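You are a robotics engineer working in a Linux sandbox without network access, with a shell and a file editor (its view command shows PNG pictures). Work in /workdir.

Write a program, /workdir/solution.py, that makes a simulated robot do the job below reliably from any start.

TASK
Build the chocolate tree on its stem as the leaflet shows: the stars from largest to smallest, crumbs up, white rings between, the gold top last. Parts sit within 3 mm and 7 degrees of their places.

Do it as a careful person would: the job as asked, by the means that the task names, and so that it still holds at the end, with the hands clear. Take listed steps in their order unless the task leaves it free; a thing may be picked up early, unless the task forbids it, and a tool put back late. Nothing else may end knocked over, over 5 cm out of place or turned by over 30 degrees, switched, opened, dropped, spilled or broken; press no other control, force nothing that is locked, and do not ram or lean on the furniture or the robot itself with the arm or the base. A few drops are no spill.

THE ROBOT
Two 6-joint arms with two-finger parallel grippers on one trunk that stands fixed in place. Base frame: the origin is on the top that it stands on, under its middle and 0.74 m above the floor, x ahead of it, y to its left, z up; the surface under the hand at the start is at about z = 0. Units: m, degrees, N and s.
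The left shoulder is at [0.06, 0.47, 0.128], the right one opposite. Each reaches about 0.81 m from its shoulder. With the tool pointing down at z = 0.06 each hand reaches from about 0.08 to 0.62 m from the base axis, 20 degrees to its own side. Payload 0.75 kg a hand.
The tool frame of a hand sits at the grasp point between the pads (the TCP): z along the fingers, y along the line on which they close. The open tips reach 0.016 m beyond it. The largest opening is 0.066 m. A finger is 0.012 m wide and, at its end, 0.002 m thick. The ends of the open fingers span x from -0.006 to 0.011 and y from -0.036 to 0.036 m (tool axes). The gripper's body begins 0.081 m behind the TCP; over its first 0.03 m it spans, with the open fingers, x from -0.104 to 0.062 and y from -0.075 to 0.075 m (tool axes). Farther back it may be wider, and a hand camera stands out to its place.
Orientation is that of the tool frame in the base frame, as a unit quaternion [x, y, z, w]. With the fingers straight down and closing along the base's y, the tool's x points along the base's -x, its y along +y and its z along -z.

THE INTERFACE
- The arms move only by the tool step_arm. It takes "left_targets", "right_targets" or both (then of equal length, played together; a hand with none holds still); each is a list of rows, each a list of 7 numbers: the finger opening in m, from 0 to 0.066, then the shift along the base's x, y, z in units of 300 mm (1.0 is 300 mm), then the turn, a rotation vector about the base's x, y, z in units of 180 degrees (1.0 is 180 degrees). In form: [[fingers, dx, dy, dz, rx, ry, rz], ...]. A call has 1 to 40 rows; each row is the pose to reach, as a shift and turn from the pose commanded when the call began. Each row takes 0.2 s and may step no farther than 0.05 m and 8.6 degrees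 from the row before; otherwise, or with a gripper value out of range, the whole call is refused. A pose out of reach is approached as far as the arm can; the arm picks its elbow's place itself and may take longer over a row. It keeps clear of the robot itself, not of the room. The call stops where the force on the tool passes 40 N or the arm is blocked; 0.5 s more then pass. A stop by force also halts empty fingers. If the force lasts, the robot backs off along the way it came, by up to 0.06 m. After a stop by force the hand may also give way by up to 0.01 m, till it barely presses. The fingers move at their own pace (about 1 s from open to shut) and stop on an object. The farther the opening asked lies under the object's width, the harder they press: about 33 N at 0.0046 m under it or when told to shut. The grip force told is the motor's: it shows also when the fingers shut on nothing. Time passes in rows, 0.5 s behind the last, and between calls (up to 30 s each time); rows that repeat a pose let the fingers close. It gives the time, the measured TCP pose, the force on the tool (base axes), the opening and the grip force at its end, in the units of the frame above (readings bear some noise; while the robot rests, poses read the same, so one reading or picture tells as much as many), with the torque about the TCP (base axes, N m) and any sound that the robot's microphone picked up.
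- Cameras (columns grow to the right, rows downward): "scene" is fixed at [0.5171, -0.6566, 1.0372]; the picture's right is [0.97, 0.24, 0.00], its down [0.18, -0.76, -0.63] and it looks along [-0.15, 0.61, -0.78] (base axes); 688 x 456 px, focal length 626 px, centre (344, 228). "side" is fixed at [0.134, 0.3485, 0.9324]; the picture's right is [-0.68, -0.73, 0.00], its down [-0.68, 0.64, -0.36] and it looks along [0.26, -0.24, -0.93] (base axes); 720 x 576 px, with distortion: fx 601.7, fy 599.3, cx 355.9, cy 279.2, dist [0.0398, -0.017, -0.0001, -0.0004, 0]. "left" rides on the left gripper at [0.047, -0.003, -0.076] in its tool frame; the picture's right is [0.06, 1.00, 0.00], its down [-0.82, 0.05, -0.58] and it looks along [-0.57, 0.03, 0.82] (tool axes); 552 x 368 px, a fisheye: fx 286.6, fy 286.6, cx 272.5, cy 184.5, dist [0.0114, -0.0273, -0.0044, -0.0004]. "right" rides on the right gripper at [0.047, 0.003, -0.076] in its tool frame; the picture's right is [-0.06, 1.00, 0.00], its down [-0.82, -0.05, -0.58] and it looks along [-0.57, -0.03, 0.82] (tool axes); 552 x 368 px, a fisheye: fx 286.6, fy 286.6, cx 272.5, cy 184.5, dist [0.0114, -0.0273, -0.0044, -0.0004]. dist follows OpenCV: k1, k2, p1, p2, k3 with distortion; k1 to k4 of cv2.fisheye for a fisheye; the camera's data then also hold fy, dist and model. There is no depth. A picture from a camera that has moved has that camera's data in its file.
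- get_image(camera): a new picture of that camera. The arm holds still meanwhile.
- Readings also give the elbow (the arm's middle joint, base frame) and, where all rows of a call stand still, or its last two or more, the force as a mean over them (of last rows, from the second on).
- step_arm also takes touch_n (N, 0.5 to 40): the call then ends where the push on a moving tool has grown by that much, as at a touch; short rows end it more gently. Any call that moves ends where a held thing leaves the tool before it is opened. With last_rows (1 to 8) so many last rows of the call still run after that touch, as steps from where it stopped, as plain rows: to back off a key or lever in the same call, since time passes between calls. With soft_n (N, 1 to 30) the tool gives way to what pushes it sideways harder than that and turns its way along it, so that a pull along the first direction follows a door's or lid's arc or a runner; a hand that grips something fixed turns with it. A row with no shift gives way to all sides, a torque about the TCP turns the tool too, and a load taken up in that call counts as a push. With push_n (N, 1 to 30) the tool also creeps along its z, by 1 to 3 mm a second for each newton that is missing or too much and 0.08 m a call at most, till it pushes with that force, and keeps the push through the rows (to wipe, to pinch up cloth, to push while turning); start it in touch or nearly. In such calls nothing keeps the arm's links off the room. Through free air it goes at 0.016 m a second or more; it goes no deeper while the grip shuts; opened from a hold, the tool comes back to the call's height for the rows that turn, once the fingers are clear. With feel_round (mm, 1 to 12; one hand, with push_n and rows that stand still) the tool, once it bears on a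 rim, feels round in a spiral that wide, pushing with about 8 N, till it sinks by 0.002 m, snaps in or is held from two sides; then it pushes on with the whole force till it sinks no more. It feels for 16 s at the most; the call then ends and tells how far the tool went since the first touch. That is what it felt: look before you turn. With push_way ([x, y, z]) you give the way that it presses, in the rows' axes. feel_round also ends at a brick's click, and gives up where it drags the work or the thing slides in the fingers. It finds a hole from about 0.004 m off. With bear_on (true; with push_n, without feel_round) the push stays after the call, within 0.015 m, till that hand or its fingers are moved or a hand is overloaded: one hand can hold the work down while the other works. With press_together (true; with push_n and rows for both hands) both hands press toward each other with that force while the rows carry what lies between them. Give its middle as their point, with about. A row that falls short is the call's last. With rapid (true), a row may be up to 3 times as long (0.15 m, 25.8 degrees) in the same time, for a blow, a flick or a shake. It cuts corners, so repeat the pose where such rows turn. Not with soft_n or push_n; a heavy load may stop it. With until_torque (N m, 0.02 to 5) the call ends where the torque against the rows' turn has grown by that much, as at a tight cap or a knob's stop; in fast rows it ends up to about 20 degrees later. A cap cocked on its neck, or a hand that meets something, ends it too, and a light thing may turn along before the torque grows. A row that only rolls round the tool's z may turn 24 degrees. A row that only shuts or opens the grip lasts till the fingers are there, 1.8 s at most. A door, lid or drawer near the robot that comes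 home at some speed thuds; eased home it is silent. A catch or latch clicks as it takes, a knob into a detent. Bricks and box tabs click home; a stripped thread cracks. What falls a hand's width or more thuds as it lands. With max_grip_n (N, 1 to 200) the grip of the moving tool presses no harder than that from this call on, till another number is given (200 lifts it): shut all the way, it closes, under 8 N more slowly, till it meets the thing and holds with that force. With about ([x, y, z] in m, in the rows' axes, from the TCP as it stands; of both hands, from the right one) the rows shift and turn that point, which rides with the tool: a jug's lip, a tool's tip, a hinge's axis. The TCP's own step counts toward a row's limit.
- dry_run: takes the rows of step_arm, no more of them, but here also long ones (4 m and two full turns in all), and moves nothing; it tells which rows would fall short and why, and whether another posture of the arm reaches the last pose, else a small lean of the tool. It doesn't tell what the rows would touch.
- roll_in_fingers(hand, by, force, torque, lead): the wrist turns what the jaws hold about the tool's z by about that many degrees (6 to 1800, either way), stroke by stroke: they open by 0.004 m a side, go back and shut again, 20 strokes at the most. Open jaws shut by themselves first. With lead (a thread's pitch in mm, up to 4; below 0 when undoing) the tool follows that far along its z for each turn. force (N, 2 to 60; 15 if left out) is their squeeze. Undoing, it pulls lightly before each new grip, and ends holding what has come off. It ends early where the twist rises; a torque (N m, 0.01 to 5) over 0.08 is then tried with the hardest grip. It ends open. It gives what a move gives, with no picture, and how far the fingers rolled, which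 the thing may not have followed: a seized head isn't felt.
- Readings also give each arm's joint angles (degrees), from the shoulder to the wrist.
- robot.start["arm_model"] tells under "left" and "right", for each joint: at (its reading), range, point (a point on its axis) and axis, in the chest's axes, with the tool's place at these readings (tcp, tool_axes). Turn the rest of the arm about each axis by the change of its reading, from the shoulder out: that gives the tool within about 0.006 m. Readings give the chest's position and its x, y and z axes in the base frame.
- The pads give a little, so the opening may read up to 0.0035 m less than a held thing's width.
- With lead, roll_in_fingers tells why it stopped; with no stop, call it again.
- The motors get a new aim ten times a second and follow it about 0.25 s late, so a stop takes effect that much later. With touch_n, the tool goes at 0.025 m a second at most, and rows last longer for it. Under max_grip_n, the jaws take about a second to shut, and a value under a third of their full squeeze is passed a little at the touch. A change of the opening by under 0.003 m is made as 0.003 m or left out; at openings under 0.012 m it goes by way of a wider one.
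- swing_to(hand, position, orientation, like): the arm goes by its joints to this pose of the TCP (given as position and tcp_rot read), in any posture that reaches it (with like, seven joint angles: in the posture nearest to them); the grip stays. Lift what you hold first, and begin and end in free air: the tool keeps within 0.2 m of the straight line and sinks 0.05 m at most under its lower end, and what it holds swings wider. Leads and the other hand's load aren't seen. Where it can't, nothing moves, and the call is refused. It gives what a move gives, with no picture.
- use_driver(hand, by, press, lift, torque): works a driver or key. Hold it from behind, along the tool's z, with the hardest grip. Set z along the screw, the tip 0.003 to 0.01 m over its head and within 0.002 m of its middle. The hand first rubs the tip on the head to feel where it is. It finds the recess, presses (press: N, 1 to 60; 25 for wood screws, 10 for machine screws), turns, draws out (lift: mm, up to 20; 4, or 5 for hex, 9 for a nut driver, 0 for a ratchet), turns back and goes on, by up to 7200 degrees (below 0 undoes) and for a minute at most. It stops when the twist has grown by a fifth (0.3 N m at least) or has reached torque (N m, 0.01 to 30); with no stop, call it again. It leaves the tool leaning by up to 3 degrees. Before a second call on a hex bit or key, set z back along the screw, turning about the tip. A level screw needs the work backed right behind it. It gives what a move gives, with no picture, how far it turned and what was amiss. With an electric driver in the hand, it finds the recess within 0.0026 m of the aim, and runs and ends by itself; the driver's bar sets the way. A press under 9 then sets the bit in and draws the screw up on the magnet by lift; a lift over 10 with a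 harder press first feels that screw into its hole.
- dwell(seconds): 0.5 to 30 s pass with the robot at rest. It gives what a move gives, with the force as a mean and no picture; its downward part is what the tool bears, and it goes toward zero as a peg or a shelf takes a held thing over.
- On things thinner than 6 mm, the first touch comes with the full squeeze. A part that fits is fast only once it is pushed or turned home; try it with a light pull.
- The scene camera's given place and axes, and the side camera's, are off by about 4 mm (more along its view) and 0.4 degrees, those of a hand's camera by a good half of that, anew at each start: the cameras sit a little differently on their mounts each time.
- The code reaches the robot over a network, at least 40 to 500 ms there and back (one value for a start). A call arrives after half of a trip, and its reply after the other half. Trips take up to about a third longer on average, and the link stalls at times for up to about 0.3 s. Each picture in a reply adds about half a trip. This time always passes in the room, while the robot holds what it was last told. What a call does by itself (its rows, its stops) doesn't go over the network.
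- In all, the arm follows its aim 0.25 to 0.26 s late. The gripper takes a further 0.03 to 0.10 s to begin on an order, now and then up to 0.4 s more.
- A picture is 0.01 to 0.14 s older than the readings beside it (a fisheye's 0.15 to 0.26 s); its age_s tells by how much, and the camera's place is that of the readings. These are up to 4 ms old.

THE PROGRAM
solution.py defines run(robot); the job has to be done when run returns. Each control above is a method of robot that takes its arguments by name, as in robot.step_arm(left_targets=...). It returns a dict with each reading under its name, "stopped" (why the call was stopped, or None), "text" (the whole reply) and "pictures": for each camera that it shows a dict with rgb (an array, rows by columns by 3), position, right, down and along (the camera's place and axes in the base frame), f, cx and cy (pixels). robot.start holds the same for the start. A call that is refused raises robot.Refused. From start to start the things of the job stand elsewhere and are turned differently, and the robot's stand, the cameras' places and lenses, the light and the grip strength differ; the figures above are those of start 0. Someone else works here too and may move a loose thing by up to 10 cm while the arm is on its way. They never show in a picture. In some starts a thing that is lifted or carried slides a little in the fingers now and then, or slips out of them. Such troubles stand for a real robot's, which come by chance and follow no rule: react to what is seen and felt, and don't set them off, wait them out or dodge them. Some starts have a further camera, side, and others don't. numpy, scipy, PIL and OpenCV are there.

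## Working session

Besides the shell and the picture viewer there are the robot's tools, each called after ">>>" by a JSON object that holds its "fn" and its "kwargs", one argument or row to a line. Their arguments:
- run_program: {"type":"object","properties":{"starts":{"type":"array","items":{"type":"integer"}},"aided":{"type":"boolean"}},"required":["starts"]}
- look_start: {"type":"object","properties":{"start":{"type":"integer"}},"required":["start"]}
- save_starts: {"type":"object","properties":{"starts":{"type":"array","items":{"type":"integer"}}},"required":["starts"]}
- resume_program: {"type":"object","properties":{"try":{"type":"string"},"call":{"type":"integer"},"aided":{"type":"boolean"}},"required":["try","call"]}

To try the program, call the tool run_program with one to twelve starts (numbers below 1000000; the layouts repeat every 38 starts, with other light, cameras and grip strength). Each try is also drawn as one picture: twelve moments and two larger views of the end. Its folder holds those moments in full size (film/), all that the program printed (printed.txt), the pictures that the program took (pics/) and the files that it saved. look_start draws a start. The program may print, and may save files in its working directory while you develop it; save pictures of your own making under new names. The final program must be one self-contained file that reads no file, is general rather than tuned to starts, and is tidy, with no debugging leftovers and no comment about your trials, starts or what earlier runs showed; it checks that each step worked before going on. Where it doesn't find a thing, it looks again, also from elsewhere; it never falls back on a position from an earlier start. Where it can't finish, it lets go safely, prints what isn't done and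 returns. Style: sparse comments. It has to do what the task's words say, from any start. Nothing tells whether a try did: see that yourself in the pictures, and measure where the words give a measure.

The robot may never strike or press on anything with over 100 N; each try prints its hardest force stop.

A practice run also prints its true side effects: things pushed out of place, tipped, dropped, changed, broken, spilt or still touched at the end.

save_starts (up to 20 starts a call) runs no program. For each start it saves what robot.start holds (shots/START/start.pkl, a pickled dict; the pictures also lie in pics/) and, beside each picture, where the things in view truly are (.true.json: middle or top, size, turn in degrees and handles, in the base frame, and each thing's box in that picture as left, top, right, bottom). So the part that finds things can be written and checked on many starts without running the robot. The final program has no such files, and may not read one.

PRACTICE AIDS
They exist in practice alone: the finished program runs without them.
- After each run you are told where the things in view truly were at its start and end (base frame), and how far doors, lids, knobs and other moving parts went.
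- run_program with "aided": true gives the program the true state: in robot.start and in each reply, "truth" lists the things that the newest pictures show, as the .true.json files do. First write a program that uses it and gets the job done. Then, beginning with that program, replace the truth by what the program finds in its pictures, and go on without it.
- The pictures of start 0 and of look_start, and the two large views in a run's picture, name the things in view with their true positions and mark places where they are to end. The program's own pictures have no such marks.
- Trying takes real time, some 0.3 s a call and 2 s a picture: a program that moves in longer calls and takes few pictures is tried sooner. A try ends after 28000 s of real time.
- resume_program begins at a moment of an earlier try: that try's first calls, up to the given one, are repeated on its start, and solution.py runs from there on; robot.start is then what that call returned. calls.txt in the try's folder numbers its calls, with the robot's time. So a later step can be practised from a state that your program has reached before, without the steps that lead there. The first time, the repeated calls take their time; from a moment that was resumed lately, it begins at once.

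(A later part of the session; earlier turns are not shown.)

```bash
cd /workdir; cat src/b_vision.py src/c_find.py
```

```text
# ---------------------------------------------------------------- pictures

SHADES = np.array([(1, 1, 1), (.10, .06, .06), (.50, .05, .06), (1.0, .95, .65), (.55, .30, .03), (.04, .04, .04)])


def yellowness(rgb):
    return rgb @ (1, .6, -1.6) / (rgb[..., 0] + .03)


def contrast(inner, outer, fine):
    """Weights on linear RGB and on yellowness that rise by about one from the outer colour to the inner."""
    pair = {inner, outer}
    step = np.r_[SHADES[inner] - SHADES[outer], yellowness(SHADES[inner]) - yellowness(SHADES[outer])]
    weights = step * (1, 1, 1, 0)
    if pair == {WHITE, TABLE} and fine:
        weights = np.array([1, .6, -1.6, 0])
    elif pair in ({WHITE, TABLE}, {GOLD, TABLE}):
        weights = np.array([0, 0, 0, 1])
    elif pair == {RED, TABLE}:
        weights = np.array([.4, -1, -.3, 0])
    elif pair == {CHOCOLATE, RED}:
        weights = np.array([1, -.5, -.5, 0])
    return weights / (weights @ step)


CONTRAST = {fine: np.array([[contrast(a, b, fine) if a != b else np.zeros(4) for b in range(6)] for a in range(6)])
            for fine in (False, True)}


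@dataclass
class Fit:
    pose: np.ndarray
    score: float    # share of the expected outline that was found
    points: int


class View:
    """A fisheye picture, balanced to the table's white, and the pose it was taken from."""

    def __init__(self, picture, tool, mount, opening, joints):
        self.focal = np.array([picture['f'], picture.get('fy', picture['f'])])
        self.centre = np.array([picture['cx'], picture['cy']])
        self.dist = picture['dist']
        rgb = np.asarray(picture['rgb'], np.float32)
        blue = rgb[..., 2]
        low, high = np.percentile(blue, (75, 95))
        self.rgb = rgb / rgb[(blue >= low) & (blue <= high)].mean(0)
        self.linear = self.rgb ** 2.2
        rows, cols = np.indices(blue.shape)
        self.rim = np.hypot(cols - self.centre[0], rows - self.centre[1]) > 275
        self.rim[:2] = self.rim[-2:] = self.rim[:, :2] = self.rim[:, -2:] = True
        self.mount, self.opening, self.joints = mount, opening, joints
        self.stand_at(tool)

    def stand_at(self, tool):
        self.tool = tool
        self.eye = (tool @ self.mount)[:3, 3]
        self.to_camera = inv(tool @ self.mount)
        self.blocked = self.rim.astype(np.uint8)
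        for _, corners in moved(tool, fingers(self.opening)):
            self.paint(self.blocked, self.outline(corners)[1], 1)

    def project(self, points):
        p = apply(self.to_camera, points)
        r = np.hypot(p[..., 0], p[..., 1]) + 1e-12
        angle = np.arctan2(r, p[..., 2])
        bent = angle * np.polyval([*self.dist[3::-1], 1], angle ** 2)
        return p[..., :2] * (bent / r)[..., None] * self.focal + self.centre

    def outline(self, corners, step=2.5):
        """Points along a convex piece's outline: in space, in the picture, and their outward normals."""
        rays = corners - self.eye
        ahead = (rays / norm(rays, axis=1)[:, None]).mean(0)
        across = np.cross(self.to_camera[1, :3], ahead)
        plane = np.c_[rays @ across, rays @ np.cross(ahead, across)] / np.maximum(rays @ ahead, 1e-4)[:, None]
        order = cv2.convexHull(plane.astype(np.float32), returnPoints=False)[:, 0]
        hull = corners[np.r_[order, order[0]]]
        length = np.r_[0, np.cumsum(norm(np.diff(self.project(hull), axis=0), axis=1))]
        count = max(12, int(length[-1] / step))
        t = np.interp((np.arange(count) + .5) * length[-1] / count, length, np.arange(len(hull)))
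        i = t.astype(int)
        side = hull[i + 1] - hull[i]
        points = hull[i] + side * (t - i)[:, None]
        pixels = self.project(points)
        along = self.project(points + side * 1e-3) - pixels
        return points, pixels, np.c_[along[:, 1], -along[:, 0]] / (norm(along, axis=1)[:, None] + 1e-12)

    @staticmethod
    def paint(image, pixels, value):
        cv2.fillPoly(image, [np.round(pixels * 16).astype(np.int32)], int(value), shift=4)

    @staticmethod
    def at(image, pixels):
        i = np.clip(np.round(pixels).astype(int), 0, (image.shape[1] - 1, image.shape[0] - 1))
        return image[i[..., 1], i[..., 0]]

    def expected_edges(self, pieces, others, fine=True):
        """The parts of the pieces' outline that show against another colour."""
        scene = pieces + others
        outlines = [self.outline(corners) for _, corners in scene]
        order = np.argsort([corners[:, 2].mean() for _, corners in scene])
        layers = np.zeros(self.rim.shape, np.uint8)
        for layer, k in enumerate(order, 1):
            self.paint(layers, outlines[k][1], layer)
        layers[self.blocked > 0] = len(scene) + 1
        colours = np.array([TABLE, *(scene[k][0] for k in order), BLACK])
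        found = []
        for layer, k in enumerate(order, 1):
            if k < len(pieces):
                points, pixels, normals = outlines[k]
                inner, near, far = (self.at(layers, pixels + d * normals) for d in (-2, 1.5, 4))
                keep = ((near < layer) & (far < layer) & (colours[near] == colours[far])
                        & (colours[near] != scene[k][0]) & (colours[inner] == scene[k][0]))
                weights = CONTRAST[fine][scene[k][0], colours[near[keep]]]
                found.append((points[keep], pixels[keep], normals[keep], weights))
        return [np.concatenate(column) for column in zip(*found)]

    def find_edges(self, pixels, normals, weights, reach):
        """How far out along each normal the edge lies, and how strong it is."""
        t = np.arange(-reach - 2.5, reach + 2.6, .5)
        line = pixels[:, None] + normals[:, None] * t[:, None]
        sideways = (normals[:, ::-1] * (-1, 1))[:, None]
        colours = sum(cv2.remap(self.linear, np.float32(line + k * sideways), None, cv2.INTER_LINEAR,
                                borderMode=cv2.BORDER_REPLICATE) for k in (-1, 0, 1)) / 3

        def fall(values):
            """Sharp steps count; a shadow's soft edge does not."""
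            sharp, soft = (gaussian_filter1d(values, blur, axis=1, order=1, mode='nearest') for blur in (1.6, 6))
            return 3 * (soft - sharp)

        brightness = np.maximum(gaussian_filter1d(colours[..., 0], 8, axis=1), .15)
        slope = fall(np.einsum('ijk,ik->ij', colours, weights[:, :3])) / brightness
        slope += fall(yellowness(colours) * weights[:, 3:])
        slope[self.at(self.blocked, line) > 0] = 0
        slope, t = slope[:, 4:-4], t[4:-4]
        peak = 1 + np.argmax((slope * np.exp(-.3 * (t / reach) ** 2))[:, 1:-1], axis=1)
        before, top, after = (slope[np.arange(len(peak)), peak + k] for k in (-1, 0, 1))
        return t[peak] + np.clip(.25 * (before - after) / np.minimum(before - 2 * top + after, -1e-9), -.5, .5), top

    def fit(self, pieces, guess, sigma, reach=8.0, others=()):
        """Moves the pieces from the guessed pose, as far as sigma allows, till their outline lies on the picture's."""
        x = np.zeros(6)
        reaches = [*np.geomspace(reach, 2.5, 2 + int(np.log(reach / 2.5) / .35)), 2.5]
        for reach in reaches:
            T = guess @ twist(x)
            points, pixels, normals, weights = self.expected_edges(moved(T, pieces), list(others), reach < 3)
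            if len(points) < 8:
                return Fit(guess, 0.0, 0)
            offsets, strength = self.find_edges(pixels, normals, weights, reach)
            edges, points = pixels + normals * offsets[:, None], apply(inv(T), points)

            def misses(x):
                return ((self.project(apply(guess @ twist(x), points)) - edges) * normals).sum(1)

            slopes = np.column_stack([(misses(x + 1e-6 * e) - misses(x)) / 1e-6 for e in np.eye(6)])
            for _ in range(3):
                miss = misses(x)
                trust = np.clip(strength / .15, 0, 1) / (1 + (miss / max(.7, reach / 4)) ** 2)
                x = x - np.linalg.solve(slopes.T @ (slopes * trust[:, None]) + np.diag(sigma ** -2.0),
                                        slopes.T @ (trust * miss) + x / sigma ** 2)
        return Fit(guess @ twist(x), float(np.mean((abs(misses(x)) < 1) & (strength > .06))), len(points))

    def drift(self, pieces, before, after, others):
        """By how many pixels the visible outline moves from one pose to the other."""
        points, pixels, _, _ = self.expected_edges(moved(after, pieces), list(others))
        return norm((pixels - self.project(apply(before @ inv(after), points))).sum(0)) / max(len(points), 1)

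    def true_mount(self):
        """The camera's pose in the tool frame, told by where the fingertips show."""
        self.blocked = self.rim.astype(np.uint8)
        tool, whole = self.tool, moved(self.tool, fingers(self.opening))
        for reach in (14, 5):
            tool = self.fit(fingers(self.opening, .45), tool, spread(3, 3, 3, .2, .2, .2), reach, whole).pose
            whole = moved(tool, fingers(self.opening))
        self.stand_at(self.tool)
        return inv(tool) @ self.tool @ self.mount


# ---------------------------------------------------------------- finding things

@dataclass(eq=False)
class Thing:
    kind: Kind
    pose: np.ndarray
    score: float = 1.0

    def pieces(self):
        return moved(self.pose, self.kind.pieces)


class Overhead:
    """A view redrawn as a map of the table."""
    CELL = .002

    def __init__(self, view, middle, half):
        self.view = view
        ticks = np.arange(-half, half, self.CELL)
        x, y = np.meshgrid(middle[0] + ticks, middle[1] + ticks)
        self.points = np.dstack([x, y, np.full_like(x, .008)])
        pixels = np.float32(view.project(self.points))
        rays = self.points - view.eye
        self.valid = (view.at(view.blocked, pixels) == 0) & (norm(rays[..., :2], axis=2) < -1.5 * rays[..., 2])
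        self.valid = np.float32(cv2.erode(np.uint8(self.valid), np.ones((3, 3))))
        r, g, b = cv2.split(cv2.remap(cv2.GaussianBlur(view.rgb, (0, 0), .6), pixels, None, cv2.INTER_LINEAR) + .02)
        self.light = np.log(r)
        self.red = (r > 1.9 * g) & (r > .3) & (self.valid > 0)
        self.gold = (g > 1.7 * b) & (r > .3) & (r > g) & (r < 1.8 * g) & (self.valid > 0)
        self.cream = np.clip(np.log((r + g) / 2 / b), -.1, .3) * (r < 1.3 * g)

    def disc(self, radius, size):
        n = int(size / self.CELL)
        return np.float32(np.hypot(*np.mgrid[-n:n + 1, -n:n + 1]) * self.CELL <= radius)

    def likeness(self, image, shapes, window):
        """For each shape, its correlation with the image at each place, and the contrast it finds there."""
        def total(values, mask):
            return cv2.filter2D(values * self.valid, -1, mask, borderType=cv2.BORDER_CONSTANT)

        count = np.maximum(total(np.float32(1), window), 1)
        mean = total(image, window) / count
        scatter = np.sqrt(np.maximum(total(image ** 2, window) / count - mean ** 2, 1e-5))
        seen = count > .7 * window.sum()
        for shape in shapes:
            share = np.clip(total(np.float32(1), shape) / count, .05, .95)
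            step = seen * (total(image, shape) / count - mean * share) / (share * (1 - share))
            yield step * np.sqrt(share * (1 - share)) / scatter, step

    def peaks(self, score, least):
        rows, cols = np.nonzero((score == cv2.dilate(score, np.ones((13, 13)))) & (score > least))
        return sorted(zip(rows, cols), key=lambda cell: -score[cell])[:8]

    def blobs(self, mask, bridge, least, most):
        mask = cv2.morphologyEx(np.uint8(mask), cv2.MORPH_OPEN, np.ones((2, 2)))
        count, labels = cv2.connectedComponents(cv2.dilate(mask, np.uint8(self.disc(bridge / 2, bridge / 2))))
        found = (self.points[labels * mask == k][:, :2] for k in range(1, count))
        return [points for points in found if least < len(points) * self.CELL ** 2 < most]

    def star_guesses(self, kind):
        window = self.disc(kind.radius + .005, kind.radius + .005)
        yaws, shapes = np.arange(0, 60, 7.5) * DEG, []
        for yaw in yaws:
            shapes.append(np.zeros_like(window))
            for _, corners in moved(turn(z=yaw), kind.pieces):
                View.paint(shapes[-1], corners[:6, :2] * .95 / self.CELL + len(window) // 2, 1)
        scores = np.array([np.where(step > .25, like, 0) for like, step in self.likeness(-self.light, shapes, window)])
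        return [[flat(*self.points[cell][:2], yaws[scores[:, cell[0], cell[1]].argmax()])]
                for cell in self.peaks(scores.max(0), .62)]

    def ring_guesses(self):
        hole, body, window = (self.disc(radius, .021) for radius in (.005, .014, .021))
        (like, step), = self.likeness(self.cream, [body - hole], window - hole)
        (_, depth), = self.likeness(-self.light, [hole], self.disc(.011, .021))
        score = np.where((step > .04) & (cv2.dilate(depth, np.ones((3, 3))) > .1), like, 0)
        return [[flat(*self.points[cell][:2], 0)] for cell in self.peaks(score, .5)]

    def fallen_ring_guesses(self):
        (like, step), = self.likeness(self.cream, [self.disc(.011, .026)], self.disc(.026, .026))
        return [[flat(*self.raised(self.points[cell][None, :2], .014), yaw * DEG) for yaw in range(0, 180, 30)]
                for cell in self.peaks(np.where(step > .04, like, 0), .5)]

    def raised(self, blob, height):
        """Where a blob's middle is if it lies at this height."""
        eye = self.view.eye
        return eye[:2] + (blob.mean(0) - eye[:2]) * (eye[2] - height) / (eye[2] - .008)

    def top_guesses(self, kind):
        return [[flat(*self.raised(blob, kind.height / 2), yaw) for yaw in np.arange(0, kind.period - DEG, 30 * DEG)]
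                for blob in self.blobs(self.gold, .008, .0003, .004)]

    def leaflet_guesses(self):
        square = LEAFLET.pieces[0][1].mean(0)
        return [[flat(*self.raised(blob, square[2]), yaw * DEG) @ shift(*-square[:2]) for yaw in (-15, 0, 15)]
                for blob in self.blobs(self.red, .012, .0006, .008)]

    def stand_guesses(self):
        boxes = [cv2.minAreaRect(np.float32(blob)) for blob in self.blobs(self.red, .024, .002, .025)]
        return [[flat(*middle, angle * DEG)] for middle, sides, angle in boxes if .09 < min(sides) and max(sides) < .18]

    def guesses(self, kind):
        """For each place where the kind seems to be, some poses to begin a fit with."""
        if kind in STARS:
            return self.star_guesses(kind)
        if kind.name == TOP.name:
            return self.top_guesses(kind)
        if kind.name == RING.name:
            return self.fallen_ring_guesses() if kind.fallen else self.ring_guesses()
        return self.stand_guesses() if kind is STAND else self.leaflet_guesses()


def shows_crumbs(view, kind, T):
    """Whether a star has green specks on its arms; a view too poor to tell counts as yes."""
    along, across = np.meshgrid(np.arange(.012, kind.radius - .005, .0007), np.arange(-.005, .005, .0007))
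    arm = np.c_[along.ravel(), across.ravel(), np.full(along.size, kind.height)]
    pixels = view.project(np.vstack([apply(T @ turn(z=k * 60 * DEG), arm) for k in range(6)]))
    clear = view.at(view.blocked, pixels) == 0
    if clear.mean() < .6 or norm(T[:3, 3] - view.eye) > .24:
        return True
    green = view.at(cv2.GaussianBlur(view.rgb, (0, 0), .9), pixels[clear]) @ (-.5, 1, -.5)
    return np.percentile(green, 98) - np.median(green) > .04


def shows_hole(view, T):
    hole, face = (view.at(view.rgb[..., 0], view.project(apply(T, lathe([(radius, RING.height)], 12))))
                  for radius in (.003, .0095))
    return np.median(hole) < .75 * np.median(face)


def fit_part(view, kind, guesses, others):
    """The part, as it lies, that best fits one of the guessed poses; or None."""
    place, yaw = guesses[0][:3, 3], 12 if kind.period else .01
    scale = view.focal[0] / norm(place - view.eye)
    reach, enough = 3 + .005 * scale, max(15, kind.radius * scale * (kind in STARS))
    others = [piece for piece in others if norm(piece[1].mean(0) - place) < .11 + kind.radius]
    fits = [view.fit(kind.pieces, guess, spread(6, 6, 3, .4, .4, yaw), reach, others) for guess in guesses]
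    fit = max(fits, key=lambda other: other.score)
    if kind in STARS and .3 < fit.score < .8:
        aslant = view.fit(kind.pieces, fit.pose, spread(6, 6, 8, 12, 12, yaw), reach, others)
        if aslant.score > fit.score + .2 and lean_of(aslant.pose) < 35 * DEG:
            fit = aslant
    if fit.score <= .6 or fit.points < enough or not -.015 < fit.pose[2, 3] < .03:
        return None
    if kind is RING and not shows_hole(view, fit.pose):
        return None
    if kind in STARS and not shows_crumbs(view, kind, fit.pose):
        return Thing(FALLEN[kind][0], fit.pose, fit.score)
    return Thing(kind, fit.pose, fit.score - .04 * kind.fallen)


def find_parts(view, kinds, middle, half, others, expected=None):
    """The loose parts of these kinds, fallen or not, that the view shows in a square about the middle."""
    overhead = Overhead(view, middle, half)
    found = []
    for kind in kinds + [lying for kind in kinds if kind not in STARS for lying in FALLEN[kind]]:
        places = overhead.guesses(kind)
        if expected and (expected.kind is kind or kind in STARS and expected.kind.name == kind.name):
            places.append([expected.pose])
        found += filter(None, (fit_part(view, kind, guesses, others) for guesses in places))
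    found.sort(key=lambda thing: (thing.kind in FALLEN[RING], -thing.score))
    return [thing for k, thing in enumerate(found) if all(apart(thing.pose, other.pose) > .02 for other in found[:k])]


def find_leaflet(views):
    fits = []
    for view in views:
        for guesses in Overhead(view, view.eye, .45).guesses(LEAFLET):
            fits += [view.fit(LEAFLET.pieces, guess, spread(20, 20, 2, .4, .4, 12), 14) for guess in guesses]
    fits = [fit for fit in fits if fit.score > .65 and fit.points > 40]
    return max(fits, key=lambda fit: fit.points * (fit.score - .5)).pose if fits else None


class Tree:
    """The stem on its plate with the parts that are on it. Its x axis runs from right to left."""

    def __init__(self):
        self.pose = None
        self.stack = []     # things, posed in the tree's frame

    def height(self):
        return DOME_TOP + sum(thing.kind.height for thing in self.stack)

    def seat(self):
        return flat(0, 0, ORDER[len(self.stack)][1] * DEG, self.height())

    def askew(self, limit):
        """The parts that are turned out of their places by more than the limit, each with its error."""
        errors = [(part, wrap(yaw_of(part.pose) - angle * DEG, kind.period))
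                  for part, (kind, angle) in zip(self.stack, ORDER) if kind.period]
        return [(part, error) for part, error in errors if abs(error) > limit]

    def pieces(self, around=None, stack=None):
        """Its shape; a part around the stem, posed in the tree's frame, hides a stretch of that."""
        stack = self.stack if stack is None else stack
        pieces = STAND.pieces + [piece for part in stack for piece in part.pieces()]
        top = max((part.pose[2, 3] + part.kind.height for part in stack), default=DOME_TOP)
        if around is None:
            return pieces + stem(top)
        low = around.pose[2, 3]
        return pieces + stem(top, min(low, STEM_TIP)) + stem(low + around.kind.height)

    def find(self, view, others=()):
        """Its pose wherever the view shows it, or None."""
        former = 90 * DEG if self.pose is None else yaw_of(self.pose)
        fits = []
        for guess, in Overhead(view, view.eye, .45).guesses(STAND):
            fit = Fit(flat(*guess[:2, 3], former + wrap(yaw_of(guess) - former, STAND.period)), 0, 0)
            for reach in (20, 8):
                fit = view.fit(self.pieces(), fit.pose, spread(20, 20, 20, 4, 4, 8), reach, others)
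            if fit.score > .7 and fit.points > 100 and lean_of(fit.pose) < 10 * DEG and abs(fit.pose[2, 3]) < .05:
                fits.append(fit)
        return max(fits, key=lambda fit: fit.score).pose if fits else None
```

```bash
cd /workdir; cat src/z_debug.py; cat dev/ed.py dev/mode.py dev/build.sh; diff <(cat dev/src_018/*.py) <(cat src/*.py)
```

```text
# ================= development only
import pickle, time, traceback
np.set_printoptions(suppress=True, linewidth=220, precision=1)
KK = np.array([1e3] * 3 + [1 / DEG] * 3)
LOG = open('log.txt', 'w'); STATE = {'n': 0, 't': 0, 'fits': [], 'views': [], 'depth': 0, 'truth': {}}


def log(*a):
    print('%5.0f' % STATE['t'], *a, file=LOG, flush=True)


def p6(T):
    return np.r_[T[:3, 3], rotvec(T @ turn(z=-yaw_of(T)))[:2], yaw_of(T)] * KK


def hook(cls, name, before=None, after=None):
    f = getattr(cls, name)

    def g(self, *a, **k):
        if before: before(self, *a, **k)
        r = f(self, *a, **k)
        if after: after(self, r, *a, **k)
        return r
    setattr(cls, name, g)


class Spy:
    def __init__(s, robot):
        s.robot, s.start, s.Refused = robot, robot.start, robot.Refused; s.calls = 0

    def __getattr__(s, name):
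        def call(**k):
            r = getattr(s.robot, name)(**k); s.calls += 1
            STATE['t'] = r.get('time_s', STATE['t']); STATE['last'] = r; STATE['calls'] = s.calls
            if r.get('stopped'): log('STOPPED call', s.calls, r['stopped'])
            if name == 'step_arm':
                h = 'left' if 'left_targets' in k else 'right'; STATE['force'] = np.array(r[h + '_force'])
                for line in r['text'].split('\n'):
                    if 'sound' in line.lower() or 'heard' in line.lower(): log('SOUND', line[:200])
            if name == 'get_image':
                STATE['n'] += 1; STATE['pic'] = {a: b for a, b in r['pictures'][k['camera']].items() if a != 'rgb'}
            for t in r.get('truth', []):
                if 'centre' not in t: continue
                known = STATE['truth'].setdefault(t['name'], []); c = np.r_[np.array(t['centre']) * 1e3, t.get('tilt', 0) / 2]
                b = STATE.get('b'); mine = b and any(a.held and norm(apply(a.tool @ a.held.pose, np.array([0, 0, a.held.kind.height / 2])) * 1e3 - c[:3]) < 25 for a in b.arms)
                if not mine and all(norm(c - o) > 2.5 for o in known):
                    if len(known) >= (4 if 'ring' in t['name'] else 1) or 'stem' in t['name']: log('TRUTH', t['name'], c[:3], t['yaw'], t.get('tilt'))
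                    known.append(c)
            return r
        return call


def after_look(arm, view):
    view.n = STATE['n']; b = STATE['b']
    STATE['views'].append(dict(n=view.n, arm=arm.name, pic=STATE['pic'], tool=view.tool, mount=view.mount, opening=view.opening, joints=arm.joints,
                               tree=b.tree.pose, stack=[(t.kind.name, t.pose) for t in b.tree.stack], call=STATE['calls'], truth=STATE['last'].get('truth'),
                               held=arm.held and (arm.held.kind.name, arm.held.pose)))


def after_fit(view, fit, pieces, guess, sigma, reach=8., others=()):
    import sys
    who = sys._getframe(2).f_code.co_name
    if who in ('find', 'true_mount', 'fit_part', '<listcomp>', 'find_leaflet', '<genexpr>') or not hasattr(view, 'n'): return
    STATE['fits'].append((view.n, who, moved(fit.pose, pieces), list(others), fit.score))
    log('   #%d %s c%d n%d s%.2f' % (view.n, who, pieces[0][0], fit.points, fit.score), gap(guess, fit.pose) * KK)


hook(Arm, 'look', after=after_look)
hook(View, 'fit', after=after_fit)
hook(Arm, 'settle', after=lambda s, r, T, *a: log('   settle', gap(T, s.tool) * KK) if a else None)
hook(Arm, 'set_jaws', before=lambda s, w, *a: STATE.update(T0=s.tool), after=lambda s, r, w, *a, **k: log('   grip', w, s.opening, STATE['last'][s.name + '_grip_force'], gap(STATE['T0'], s.tool) * KK))
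hook(Builder, 'get_bearings', after=lambda s, r: log('bearings', [a.offsets / DEG for a in s.arms], 'tree', p6(s.tree.pose), 'leaflet', s.leaflet and s.leaflet[0][1][[0, 4], :2].ravel() * 1e3))
hook(Builder, 'map_parts', after=lambda s, r, *a, **k: log('map', [(t.kind.name + '*' * bool(t.kind.fallen), np.round(p6(t.pose)[[0, 1, 2, 5]]).tolist()) for t in s.loose]))
hook(Builder, 'plan', after=lambda s, p, k: log('PLAN call', STATE['calls'], k.name, p.arm.name, p.grip.width, 'tilt %.0f cost %.1f' % (np.degrees(np.arctan2(p.grasp[0, 2], -p.grasp[2, 2])), p.cost), p6(p.thing.pose)[:2], p.release is not None and p6(p.release), 'FALLEN' * bool(p.thing.kind.fallen)))
hook(Builder, 'pick', after=lambda s, r, p: log(' held off nominal', p6(p.grasp @ p.arm.held.pose)) if r else log('REPLAN', p.thing.kind.fallen, p6(p.thing.pose)))
hook(Arm, 'sink', before=lambda s, *a: STATE.update(c0=STATE['calls']), after=lambda s, r, p, g, w: log('   sink', r, STATE['calls'] - STATE['c0'], (apply(s.tool, p) - g) * 1e3, 'F', STATE['force']))
hook(Builder, 'straighten', before=lambda s, part, e: log('STRAIGHTEN', part.kind.name, e / DEG))
hook(Builder, 'see_stack', after=lambda s, r, arm, parts: log(' STACK', r, [float(round(wrap(yaw_of(p.pose), 30 * DEG) / DEG, 1)) for p in parts if p.kind.period]))
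hook(Builder, 'see_tree', after=lambda s, r, *a, **k: log('  part in tree', p6(r), 'F', STATE['force']))
hook(Builder, 'inspect', after=lambda s, r, arm: log(' INSPECT', r, len(s.tree.stack), s.tree.stack and p6(s.tree.stack[-1].pose), 'tree', p6(s.tree.pose)))
hook(Trouble, '__init__', before=lambda s, *a: (log('TROUBLE call', STATE.get('calls'), *a), STATE.setdefault('troubles', []).append(a[0][:70])))
_calibrate = calibrate


def calibrate(seen):
    T, ok = _calibrate(seen)
    g = np.array([gap(arm.chain(v.joints + arm.offsets)[0], T @ inv(P) @ v.tool) * KK for arm, v, P in seen])
    log('calib', [a.name[0] for a, _, _ in seen].count('l'), len(seen), 'rms', np.sqrt((g ** 2).mean(0)), 'max', abs(g).max(0), ok)
    return T, ok


_run = run
hook(Builder, '__init__', after=lambda s, r, robot: STATE.update(b=s))


def run(robot):
    t0 = time.time()
    try:
        _run(Spy(robot))
    except Exception:
        log(traceback.format_exc()); print(traceback.format_exc()[-600:])
    log('real', time.time() - t0, 'cpu', time.process_time(), 'pics', STATE['n'], 'calls', STATE.get('calls'))
    b = STATE.get('b'); print('stack', len(b.tree.stack), 't', STATE['t'], 'troubles', STATE.get('troubles'))
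    pickle.dump((STATE['views'], STATE['fits']), open('log.pkl', 'wb'))


# ---- harness: lay parts in their fallen poses, then let the program right them
TEST = None


def truth_of(name):
    return [(np.round(np.array(t['centre']) * 1e3), t['yaw'], t.get('tilt')) for t in STATE['last'].get('truth', []) if t['name'].split()[0] == name.split()[0]]


def harness(b):
    b.get_bearings()
    order = list(ORDER)
    for kind in TEST:
        try:
            ORDER.sort(key=lambda item: item[0] is not kind)
            log('TEST', kind.name); b.tree.height = lambda: .09 if kind in (SMALL, SMALLEST, TOP) else .03
            thing = min((t for t in b.loose if t.kind is kind), key=lambda t: t.pose[0, 3])
            if kind in STARS:
                spoil = FALLEN[kind][0]
            else:
                g = kind.grips[0]
                spoil = fallen(kind, np.eye(4), kind.period, Grip((0, 0, .005) if kind is RING else g.pinch, g.width, g.opening, (-30,) if kind is RING else (-10,), last_tilt=57 if kind is RING else 50))
            thing.kind = spoil
            plan = b.plan(kind) if kind is not RING else cheapest(b.relay_plans(thing, kind))
            arm = plan.arm; b.use(arm); arm.jaws = OPEN
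            b.travel(arm, shift(z=.07) @ thing.pose @ turn(z=plan.pick_turn) @ plan.grasp)
            b.look_closely(arm, thing); thing.kind = spoil
            b.take_hold(plan, thing.pose @ turn(z=plan.pick_turn), [])
            b.loose.remove(thing); arm.move(shift(z=.04) @ arm.tool, pace=.012)
            b.put_down(arm, plan.release)
            b.survey()
            for attempt in range(5):
                things = [t for t in b.loose if t.kind.name == kind.name]
                thing = min(things, key=lambda t: apart(t.pose, plan.release))
                if thing.kind.fallen:
                    plan = cheapest(b.relay_plans(thing, kind)); log('TEST plan', plan.cost, plan.arm.name, p6(plan.release @ plan.grasp))
                    if b.pick(plan):
                        b.put_down(plan.arm, plan.release)
                else:
                    arm = plan.arm; b.use(arm); arm.jaws = OPEN
                    b.travel(arm, arm.within_reach(arm.watching(thing.pose[:3, 3], arm.bearing(thing.pose), 0, .09)))
                    b.look_closely(arm, thing); log('TEST seen', thing.kind.fallen, p6(thing.pose), truth_of(kind.name))
                    if not thing.kind.fallen:
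                        break
        except Trouble:
            b.recover()
        except Exception:
            log(traceback.format_exc()); b.recover()
        ORDER[:] = order


_build = Builder.build
Builder.build = lambda b: harness(b) if TEST else _build(b)
_put = Builder.put_down
hook(Arm, 'let_go', before=lambda s, *a: TEST and s.held and (s.look(), log('TEST release', p6(s.tool @ s.held.pose), 'mid', apply(s.tool @ s.held.pose, corners_of(s.held.kind.pieces).mean(0)) * 1e3, truth_of(s.held.kind.name))))


SKEW = 0
_thread = Builder.thread
Builder.thread = lambda b, arm, t: _thread(b, arm, t + SKEW * DEG * (-1) ** (len(b.tree.stack) // 2))

MISS = {}
_see_tree = Builder.see_tree
_threads = []
hook(Builder, 'thread', before=lambda b, *a: _threads.append(len(b.tree.stack)))


def see_tree(b, arm, sigma, reach):
    if STATE.get('bias') is not None:
        b.tree.pose = shift(*-STATE['bias']) @ b.tree.pose; STATE['bias'] = None
    part = _see_tree(b, arm, sigma, reach); n = len(b.tree.stack)
    if n in MISS and _threads.count(n) == 1:
        STATE['bias'] = apply(turn(z=yaw_of(arm.tool)), np.r_[MISS[n], 0] * MM)
        b.tree.pose = shift(*STATE['bias']) @ b.tree.pose
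    return inv(b.tree.pose) @ arm.tool @ arm.held.pose


Builder.see_tree = see_tree
DROP = ()
MODES = {}
_travel = Builder.travel
_dropped = []


def travel(b, arm, T):
    import sys
    n = len(b.tree.stack)
    if arm.held and n in DROP and n not in _dropped and sys._getframe(1).f_code.co_name == 'thread':
        _dropped.append(n); rng = np.random.default_rng(int(abs(arm.tool[0, 3]) * 1e6)); u = rng.uniform(-.4, .12)
        start = arm.lifted(arm.tool, CRUISE); way = arm.way(start, arm.lifted(T, CRUISE), .02)
        arm.move(*([shift(z=.1 * -u / .4) @ arm.tool] if u < 0 else [start, way[int(u * (len(way) - 1))]]))
        log('TEST drop', arm.held.kind.name, round(u, 2), p6(arm.tool @ arm.held.pose))
        arm.play_rows([[OPEN, 0, 0, 0, 0, 0, 0]] * 2)
    _travel(b, arm, T)


Builder.travel = travel
_run2 = run


def run(robot):
    from_start = round(robot.start['left_position'][0], 4)
    for x, code in MODES.items():
        if abs(x - from_start) < 2e-4: exec(code, globals()); log('MODE', code)
    _run2(robot)
def edit(path, pairs):
    s=open(path).read()
    for a,b in pairs:
        assert s.count(a)==1,(path,s.count(a),a)
        s=s.replace(a,b)
    open(path,'w').write(s)
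def between(path,a,b,new):
    s=open(path).read(); i=s.index(a); j=s.index(b,i) if b else len(s)
    open(path,'w').write(s[:i]+new+s[j:])
def sub(path,a,b):
    s=open(path).read(); assert a in s,(path,a); open(path,'w').write(s.replace(a,b))
A,B,C,D,E,Z=['/workdir/src/'+n+'.py' for n in ('a_geometry','b_vision','c_find','d_arm','e_job','z_debug')]
import sys
from common import load
m={load(int(a.split(':',1)[0]))['left_position'][0]:a.split(':',1)[1] for a in sys.argv[1:]}
open('/workdir/solution.py','a').write('\nMODES = %r\n'%m)
#!/bin/bash
cd /workdir/src
if [ "$1" = final ]; then cat [a-y]_*.py > ../solution.py; else cat [a-z]_*.py > ../solution.py; fi
python3 -m py_compile ../solution.py && wc -l ../solution.py
205,206c205,206
< RING = Kind('white ring', [(WHITE, lathe([(.014, 0), (.014, .012)]))], .014, .012,
<             grips=(Grip((0, 0, .0035), .028, .042, (-6, 0, 8, 16, 26)),))
---
> RING = Kind('white ring', [(WHITE, lathe([(.0143, 0), (.0143, .012)]))], .014, .012,
>             grips=(Grip((0, 0, .005), .028, .042, (-6, 0, 8, 16, 26)),))
389a390,394
>     def drift(self, pieces, before, after, others):
>         """By how many pixels the visible outline moves from one pose to the other."""
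>         points, pixels, _, _ = self.expected_edges(moved(after, pieces), list(others))
>         return norm((pixels - self.project(apply(before @ inv(after), points))).sum(0)) / max(len(points), 1)
> 
856a862
> SLIDES = [shift(x=6 * MM), shift(x=-6 * MM), shift(z=-4 * MM), *(turn(y=swing * DEG) for swing in range(-48, 25, 12))]
1206c1212
<         """Follows the held part, which may have slid or swung between the fingers."""
---
>         """Follows the held part, which may have slid or swung between the fingers. False if it has lost track."""
1209,1210c1215,1216
<         pinch = shift(*arm.grip.pinch)
<         pieces, guess = moved(inv(pinch), arm.held.kind.pieces), view.tool @ arm.held.pose @ pinch
---
>         pinch, former = shift(*arm.grip.pinch), view.tool @ arm.held.pose
>         pieces, guess = moved(inv(pinch), arm.held.kind.pieces), former @ pinch
1213,1215c1219
<             slid = [shift(x * MM, 0, z * MM) @ turn(y=swing * DEG) for x, z, swing in
<                     ((0, 0, 0), (0, -4, 0), (6, 0, 0), (-6, 0, 0), (0, 0, 12), (0, 0, -12), (0, 0, 28))]
<             best = max((view.fit(pieces, guess @ T, spread(4, .5, 3, .5, 6, .5), 14, others) for T in slid),
---
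>             best = max((view.fit(pieces, guess @ T, spread(4, .5, 3, .5, 6, .5), 14, others) for T in SLIDES),
1217c1221,1224
<             if best.score > max(.7, fit.score + .15) and best.points > .6 * fit.points:
---
>             # Distance shows too faintly to believe in a slide along the line of sight.
>             believable = (norm(gap(former, best.pose @ inv(pinch))[:3]) < .002
>                           or view.drift(pieces, guess, best.pose, others) > 2)
>             if believable and best.score > max(.7, fit.score + .15) and best.points > .6 * fit.points:
1220a1228
>         return fit.score > .4
1258c1266,1267
<         self.see_held(arm, view, FIRM, moved(self.tree.pose, pieces))
---
>         if not self.see_held(arm, view, FIRM, moved(self.tree.pose, pieces)):
>             raise Trouble(f'the {part.kind.name} has shifted in the fingers')
1279,1280c1288,1289
<         first, bottom = STEM_TIP - .005, max(self.tree.height() + .0015, lowest(arm.held.pose))
<         for height in np.linspace(first, bottom, 2 + int((first - bottom) / .035)):
---
>         first, bottom = STEM_TIP - .010, max(self.tree.height() + .0015, lowest(arm.held.pose))
>         for height in np.linspace(first, bottom, 2 + int((first - bottom) / .025)):
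1370c1379
<         if self.tries >= 3 or not np.isfinite(cost):
---
>         if self.tries >= 2 or not np.isfinite(cost):
1611a1621,1637
> MISS = {}
> _see_tree = Builder.see_tree
> _threads = []
> hook(Builder, 'thread', before=lambda b, *a: _threads.append(len(b.tree.stack)))
> 
> 
> def see_tree(b, arm, sigma, reach):
>     if STATE.get('bias') is not None:
>         b.tree.pose = shift(*-STATE['bias']) @ b.tree.pose; STATE['bias'] = None
>     part = _see_tree(b, arm, sigma, reach); n = len(b.tree.stack)
>     if n in MISS and _threads.count(n) == 1:
>         STATE['bias'] = apply(turn(z=yaw_of(arm.tool)), np.r_[MISS[n], 0] * MM)
>         b.tree.pose = shift(*STATE['bias']) @ b.tree.pose
>     return inv(b.tree.pose) @ arm.tool @ arm.held.pose
> 
> 
> Builder.see_tree = see_tree
```

```bash
cd /workdir; ls runs | tail -20; grep -E "PLAN|TROUBLE|STOPPED|STACK|MODE" runs/021_start24/log.txt | cut -c1-200 | head -80
```

```text
019_start155
019_start156
019_start158
019_start161
019_start162
019_start163
019_start168
019_start170
019_start173
019_start174
019_start175
020_start161
020_start168
020_start173
021_start24
021_start25
021_start26
021_start27
021_start29
021_start30
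    0 MODE MISS={0:(4,0),3:(5,0),4:(-4,0),8:(5,0)}
  154 PLAN call 63 largest star left 0.016 tilt 13 cost 0.3 [251.3 300.1] False 
  262  STACK True [1.3]
  262 PLAN call 111 white ring left 0.028 tilt -6 cost 0.1 [394.5 285.7] False 
  338  STACK True [1.4]
  338 PLAN call 155 large star left 0.016 tilt 11 cost 0.1 [272.5 -26.5] False 
  387 TROUBLE call 184 the large star does not go down the stem
  502  STACK True [1.5, -2.3]
  502 PLAN call 243 white ring left 0.028 tilt -6 cost 0.0 [344.6 273.4] False 
  559 TROUBLE call 276 the white ring does not go down the stem
  712 STOPPED call 336 stopped in row 17 (left hand): the held thing left the tool; the commanded pose is now the measured one
  712 TROUBLE call 336 the left arm stopped: stopped in row 17 (left hand): the held thing left the tool; the commanded pose is now the measured one
  765 PLAN call 364 white ring left 0.028 tilt -6 cost 0.2 [211.1 284.4] False 
  836  STACK True [1.7, -3.8]
  836 PLAN call 402 medium star left 0.016 tilt 4 cost 2.2 [237.8 458.6] False 
  894  STACK True [1.6, -4.0, 0.4]
  894 PLAN call 439 white ring left 0.028 tilt 8 cost 2.1 [360.   -3.7] False 
  964  STACK True [1.6, -3.8, -0.7]
  964 PLAN call 477 small star right 0.052 tilt -8 cost 2.6 [ 267.6 -162.8] [210.   0.   0.   0.   0.  90.] 
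 1014 PLAN call 502 small star left 0.052 tilt -8 cost 0.0 [210.6   0.7] False 
 1094  STACK True [1.6, -3.8, -0.9, -0.5]
 1094 PLAN call 545 white ring right 0.028 tilt -6 cost 2.9 [384.9 -53. ] [190.   0.   0.   0.   0.  70.] 
 1159 PLAN call 574 white ring left 0.028 tilt -6 cost 0.0 [189.8   0.3] False 
 1241  STACK True [1.6, -4.2, -0.8, -0.5]
 1241 PLAN call 617 smallest star left 0.043 tilt -8 cost 0.1 [491.5 417. ] False 
 1306  STACK True [1.7, -4.1, -0.8, -0.5, 0.6]
 1306 PLAN call 654 gold top right 0.009 tilt 8 cost 3.7 [ 401.7 -165.5] [130.   60.    0.    0.    0.   91.1] 
 1364 PLAN call 682 gold top left 0.009 tilt -8 cost 0.1 [129.5  61.2] False 
 1424 TROUBLE call 712 the gold top does not go down the stem
 1477 TROUBLE call 738 there is no room to set the gold top down
 1532 TROUBLE call 766 there is no room to set the gold top down
 1588 TROUBLE call 794 there is no room to set the gold top down
 1643 TROUBLE call 822 there is no room to set the gold top down
 1699 TROUBLE call 850 there is no room to set the gold top down
 1754 TROUBLE call 878 there is no room to set the gold top down
 1809 TROUBLE call 906 there is no room to set the gold top down
 1864 TROUBLE call 934 there is no room to set the gold top down
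 1919 TROUBLE call 962 there is no room to set the gold top down
 1974 TROUBLE call 990 there is no room to set the gold top down
 2029 TROUBLE call 1018 there is no room to set the gold top down
 2084 TROUBLE call 1046 there is no room to set the gold top down
 2090 TROUBLE call 1049 there is no room to set the gold top down
 2094 TROUBLE call 1052 there is no room to set the gold top down
 2099 TROUBLE call 1055 there is no room to set the gold top down
```

```bash
cd /workdir; awk '$1>=1364 && $1<=1480' runs/021_start24/log.txt | cut -c1-200; echo; awk '$1>=338 && $1<=505' runs/021_start24/log.txt | cut -c1-170
```

```text
 1364 PLAN call 682 gold top left 0.009 tilt -8 cost 0.1 [129.5  61.2] False 
 1388    settle [-1.6  1.5 -0.1 -0.1  0.2  0. ]
 1388    #178 take_hold c4 n98 s0.94 [-0.3 -0.1 -0.1 -0.1  0.  -0.1]
 1394    settle [-0.6 -0.9  0.2 -0.1  0.   0.1]
 1394    #179 take_hold c4 n101 s0.94 [-0.1  0.1  0.1 -0.  -0.   0.1]
 1396    grip 0.03 0.0295 0.0 [-0.1  0.1 -0.4  0.   0.   0. ]
 1400    sink True 3 [-0.9  0.4  0.5] F [ 0.  -1.1  2.6]
 1402    grip 0.0 0.0084 22.2 [-0.1  0.2 -0.8  0.2 -0.  -0. ]
 1403 TRUTH gold tree top [125.  66.  53.] 91.0 2
 1403    #180 see_held c4 n73 s0.84 [-1.4 -0.6  0.2 -0.5  0.1  0. ]
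 1403  held off nominal [ 1.2 -0.5 -0.3 -0.  -0.4  0.2]
 1408 TRUTH gold tree top [325. 169. 226.] 108.0 1
 1411    #181 see_tree c2 n200 s0.95 [ 1.6 -3.1 -0.3  0.9 -0.1  0. ]
 1411    #181 see_held c4 n65 s0.88 [ 0.1  0.   0.1  0.1  0.2 -0.1]
 1411   part in tree [ 52.3  -1.6 179.1   0.1   0.8 179.9] F [-1.1  2.4  1.1]
 1413 TRUTH gold tree top [336. 129. 185.] 108.0 1
 1419    settle [ 0.5 -0.3  0.2 -0.   0.1  0.1]
 1419    #182 see_tree c2 n329 s0.95 [-0.1  0.3  0.7 -0.5 -0.2  0.1]
 1419    #182 see_held c4 n73 s0.79 [-0.  -0.1 -0.1 -0.1 -0.1 -0.3]
 1419   part in tree [ -2.3  -0.3 153.4   0.1  -0.4 179.7] F [-0.5  1.4  2. ]
 1423    settle [-0.7  0.  -0.8 -0.1 -0.  -0.1]
 1423    #183 see_tree c2 n326 s0.96 [-0.8 -0.1 -0.  -0.2  0.1 -0.1]
 1423    #183 see_held c4 n72 s0.78 [ 0.  -0.  -0.1 -0.1 -0.1 -0.1]
 1423   part in tree [ -0.5   0.2 153.2  -0.2   0.  179.9] F [-0.5  1.6  1.7]
 1424    sink True 1 [-0.1  0.3  1.9] F [ 3.3 -5.1  3.6]
 1424    #184 see_tree c2 n333 s0.95 [ 0.6  0.3  0.6 -0.1 -0.1  0. ]
 1424    #184 see_held c4 n73 s0.73 [ 0.  -0.1 -0.1 -0.2 -0.  -0. ]
 1424   part in tree [-24.8   0.5 146.6   0.3  58.9 180. ] F [ 3.3 -5.1  3.6]
 1424 TROUBLE call 712 the gold top does not go down the stem
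 1428 TRUTH gold tree top [335. 127. 249.] 108.0 1
 1431    grip 0.066 0.0655 0.1 [-0.1  0.  -0.  -0.  -0.  -0.1]
 1435 TRUTH gold tree top [247. 436. 297.] 90.0 1
 1440 TRUTH gold tree top [245. 329. 293.] 90.0 2
 1446 TRUTH gold tree top [248. 217. 291.] 90.0 2
 1452 TRUTH gold tree top [248. 109. 293.] 90.0 3
 1459 TRUTH gold tree top [245. 435. 295.] 90.0 2
 1477 map []
 1477 TROUBLE call 738 there is no room to set the gold top down

  338    #44 see_stack c2 n378 s0.94 [ 0.8 -1.7 -1.2  0.3  0.5 -0.2]
  338    #44 measure c3 n32 s1.00 [ 0.3  0.2 -0.3 -0.1  0.2  0. ]
  338    #44 measure c1 n129 s0.94 [ 0.2  0.1  0.2 -0.1 -0.6  0.1]
  338  STACK True [1.4]
  338  INSPECT True 2 [ 0.   0.  40.8  0.   0.  -0. ] tree [345.3 113.   -0.2  -0.    0.3 110.5]
  338 PLAN call 155 large star left 0.016 tilt 11 cost 0.1 [272.5 -26.5] False 
  353    settle [-0.1  0.2 -0.8 -0.2  0.3 -0.1]
  353    #46 take_hold c1 n284 s0.98 [-0.6  0.2  0.5 -0.  -0.   0.1]
  354    grip 0.028 0.0276 0.1 [-0.6 -0.1 -0.7  0.1 -0.2  0. ]
  358    sink True 3 [-0.2  0.  -0.2] F [ 1.9 -2.1  4.3]
  359    grip 0.0 0.0149 21.7 [ 0.1  0.1 -0.8  0.2  0.   0. ]
  361    #47 see_held c1 n91 s1.00 [ 0.  -1.   0.3 -1.1 -0.6  0.1]
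  361  held off nominal [ 1.  -0.1  1.2  0.  -1.   0.4]
  366 TRUTH large chocolate star [334. 115. 206.] -159.0 0
  368    #48 see_tree c2 n354 s0.88 [-0.3  0.8  0.1  0.1  0.3 -0.1]
  368    #48 see_held c1 n64 s0.75 [ 0.1  0.  -0.1  0.1  0.  -0. ]
  368   part in tree [  13.5    5.2  185.    -0.9    1.3 -149.5] F [ 1.2 -1.1  4.8]
  370 TRUTH large chocolate star [339. 117. 165.] -159.0 2
  379    settle [-2.  -0.3 -0.9 -0.1  0.2  0.2]
  379    #49 see_tree c2 n382 s0.87 [-0.2  0.3  0.2  0.1  0.1  0.1]
  379    #49 see_held c1 n67 s0.61 [-0.   0.1 -0.   0.1 -0.2  0.4]
  379   part in tree [   0.7    1.7  152.8   -0.     0.  -149.5] F [ 1.  -1.5  3.8]
  382    settle [-0.2  0.1  1.3 -0.3  0.2  0.1]
  382    #50 see_tree c2 n386 s0.88 [-0.  -0.3 -0.   0.   0.  -0. ]
  382    #50 see_held c1 n66 s0.68 [ 0.1  0.1 -0.1  0.2 -0.1 -0.1]
  382   part in tree [   0.5   -0.   155.3    0.1    0.1 -149.9] F [ 1.5 -0.5  4.9]
  385    sink True 2 [-0.2  0.   1.3] F [-1.2  0.6  9.5]
  385    #51 see_tree c2 n372 s0.90 [ 0.2 -0.2 -0.2 -0.1  0.1 -0.1]
  385    #51 see_held c1 n75 s0.48 [-0.1 -0.2  0.1 -0.1 -0.1 -0.2]
  385   part in tree [   0.2    0.5  137.5    0.     0.2 -149.6] F [-1.2  0.6  9.5]
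  387    sink True 1 [-1.2  0.5  3.2] F [0.4 0.8 5.3]
  387    #52 see_tree c2 n345 s0.96 [-0.1  0.   0.3 -0.1 -0.1  0. ]
  387    #52 see_held c1 n87 s0.47 [-0.1 -0.2  0.1 -0.1 -0.1 -0.1]
  387   part in tree [   1.2    1.   123.8   -3.     4.4 -149.2] F [0.4 0.8 5.3]
  387 TROUBLE call 184 the large star does not go down the stem
  391 TRUTH large chocolate star [342. 114. 220.] -159.0 4
  394    grip 0.066 0.066 0.1 [ 0.  0.  0. -0.  0.  0.]
  398 TRUTH large chocolate star [247. 399. 303.] 151.0 11
  401 TRUTH large chocolate star [243. 404. 279.] 151.0 13
  403 TRUTH large chocolate star [245. 291. 284.] 151.0 14
  409 TRUTH large chocolate star [248. 182. 285.] 151.0 14
  414 TRUTH large chocolate star [246.  69. 284.] 151.0 14
  422 TRUTH large chocolate star [245. 398. 290.] 151.0 13
  440 map [('small star', [267.0, -163.0, -1.0, 10.0]), ('smallest star', [491.0, 417.0, -1.0, 12.0]), ('gold top', [400.0, -167.0, -0.0, 11.0]), ('white ring', [345.0, 2
  456 TRUTH large chocolate star [345. 129. 190.] 140.0 2
  458    #60 see_tree c2 n326 s0.87 [-0.4  0.4 -1.4  0.5  0.1 -0.3]
  458    #60 see_held c1 n87 s0.71 [-0.1  0.3 -0.  -0.3  0.1 -0.6]
  458   part in tree [ 12.3  -5.4 178.8   0.3   1.2 149.7] F [ 1.8 -1.6  4.4]
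  469    settle [-2.2  0.9  0.3 -0.5 -0.2 -0.1]
  469    #61 see_tree c2 n344 s0.86 [ 0.4  0.1  0.7  0.1  0.  -0. ]
  469    #61 see_held c1 n87 s0.78 [ 0.   0.  -0.  -0.1  0.2 -0.1]
  469   part in tree [  1.9   2.2 154.    0.2   0.7 149.8] F [0.2 0.4 4.8]
  476    settle [-0.1 -0.4 -0.2 -0.1  0.  -0. ]
  476    #62 see_tree c2 n346 s0.87 [-0.5  0.1  0.4  0.1  0.1 -0. ]
  476    #62 see_held c1 n89 s0.73 [ 0.  -0.1 -0.1 -0.   0.2 -0. ]
  476   part in tree [ -0.3  -0.1 153.5   0.2   0.1 149.9] F [-1.2  1.1  2.6]
  479    sink True 2 [1.  0.4 3.3] F [ 0.5  1.3 10. ]
  479    #63 see_tree c2 n329 s0.89 [-0.3 -0.2 -0.1 -0.  -0.  -0. ]
  479    #63 see_held c1 n95 s0.65 [-0.1 -0.2  0.4 -0.4 -0.  -1. ]
  479   part in tree [ -0.1  -0.4 141.7   2.5   4.1 148.4] F [ 0.5  1.3 10. ]
  482    sink True 2 [0.3 0.5 2. ] F [-0.2 -0.6  5.7]
  482    #64 see_tree c2 n304 s0.88 [ 0.5 -0.2  0.  -0.1 -0.1  0.1]
  482    #64 see_held c1 n83 s0.83 [-0.5 -0.5  0.6 -0.7  0.1  0.1]
  482   part in tree [  0.2   0.4 120.    2.9   4.6 148.7] F [-0.2 -0.6  5.7]
  485    sink True 2 [-0.5 -0.3  1.3] F [ 1.8 -0.2  4.2]
  485    #65 see_tree c2 n341 s0.84 [-0.1 -0.1  0.3  0.1 -0.1 -0.1]
  485    #65 see_held c1 n59 s1.00 [ 0.  -0.2 -0.   0.1  0.  -0. ]
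  485   part in tree [ -0.2   0.2  99.1   3.1   4.4 148.9] F [ 1.8 -0.2  4.2]
  488    sink True 2 [-0.4 -0.6  1.1] F [ 1.  -0.1  4.4]
  488    #66 see_tree c2 n341 s0.91 [-0.3 -0.3  0.1 -0.3  0.   0. ]
  488    #66 see_held c1 n61 s1.00 [ 0.1 -0.1 -0.   0.1  0.  -0. ]
  488   part in tree [ -0.9   0.5  80.    2.9   4.  148.6] F [ 1.  -0.1  4.4]
  491    sink True 2 [-0.3 -1.   0.4] F [-0.1 -1.   4. ]
  491    #67 see_tree c2 n335 s0.94 [-0.2 -0.1  0.1 -0.1  0.  -0. ]
  491    #67 see_held c1 n65 s1.00 [ 0.  -0.1 -0.   0.1  0.1  0. ]
  491   part in tree [ -0.9   0.5  60.4   3.    3.8 148.6] F [-0.1 -1.   4. ]
  492 TRUTH large chocolate star [342. 116.  59.] 138.0 0
  492    grip 0.03 0.03 0.1 [-0.3 -0.2 -1.5 -0.1 -0.1 -0.2]
  502    #68 see_stack c2 n280 s0.96 [ 1.  -1.7 -0.4 -0.2  0.3  0.1]
  502    #68 measure c1 n72 s0.96 [ 0.3  0.3  0.1 -0.  -0.2 -2.3]
  502    #68 measure c1 n85 s0.92 [ 0.1  0.   0.1 -0.1 -0.6  0.1]
  502  STACK True [1.5, -2.3]
  502  INSPECT True 3 [ 0.   0.  52.8  0.   0.  27.7] tree [345.5 113.   -0.4   0.    0.3 110.4]
  502 PLAN call 243 white ring left 0.028 tilt -6 cost 0.0 [344.6 273.4] False 
```

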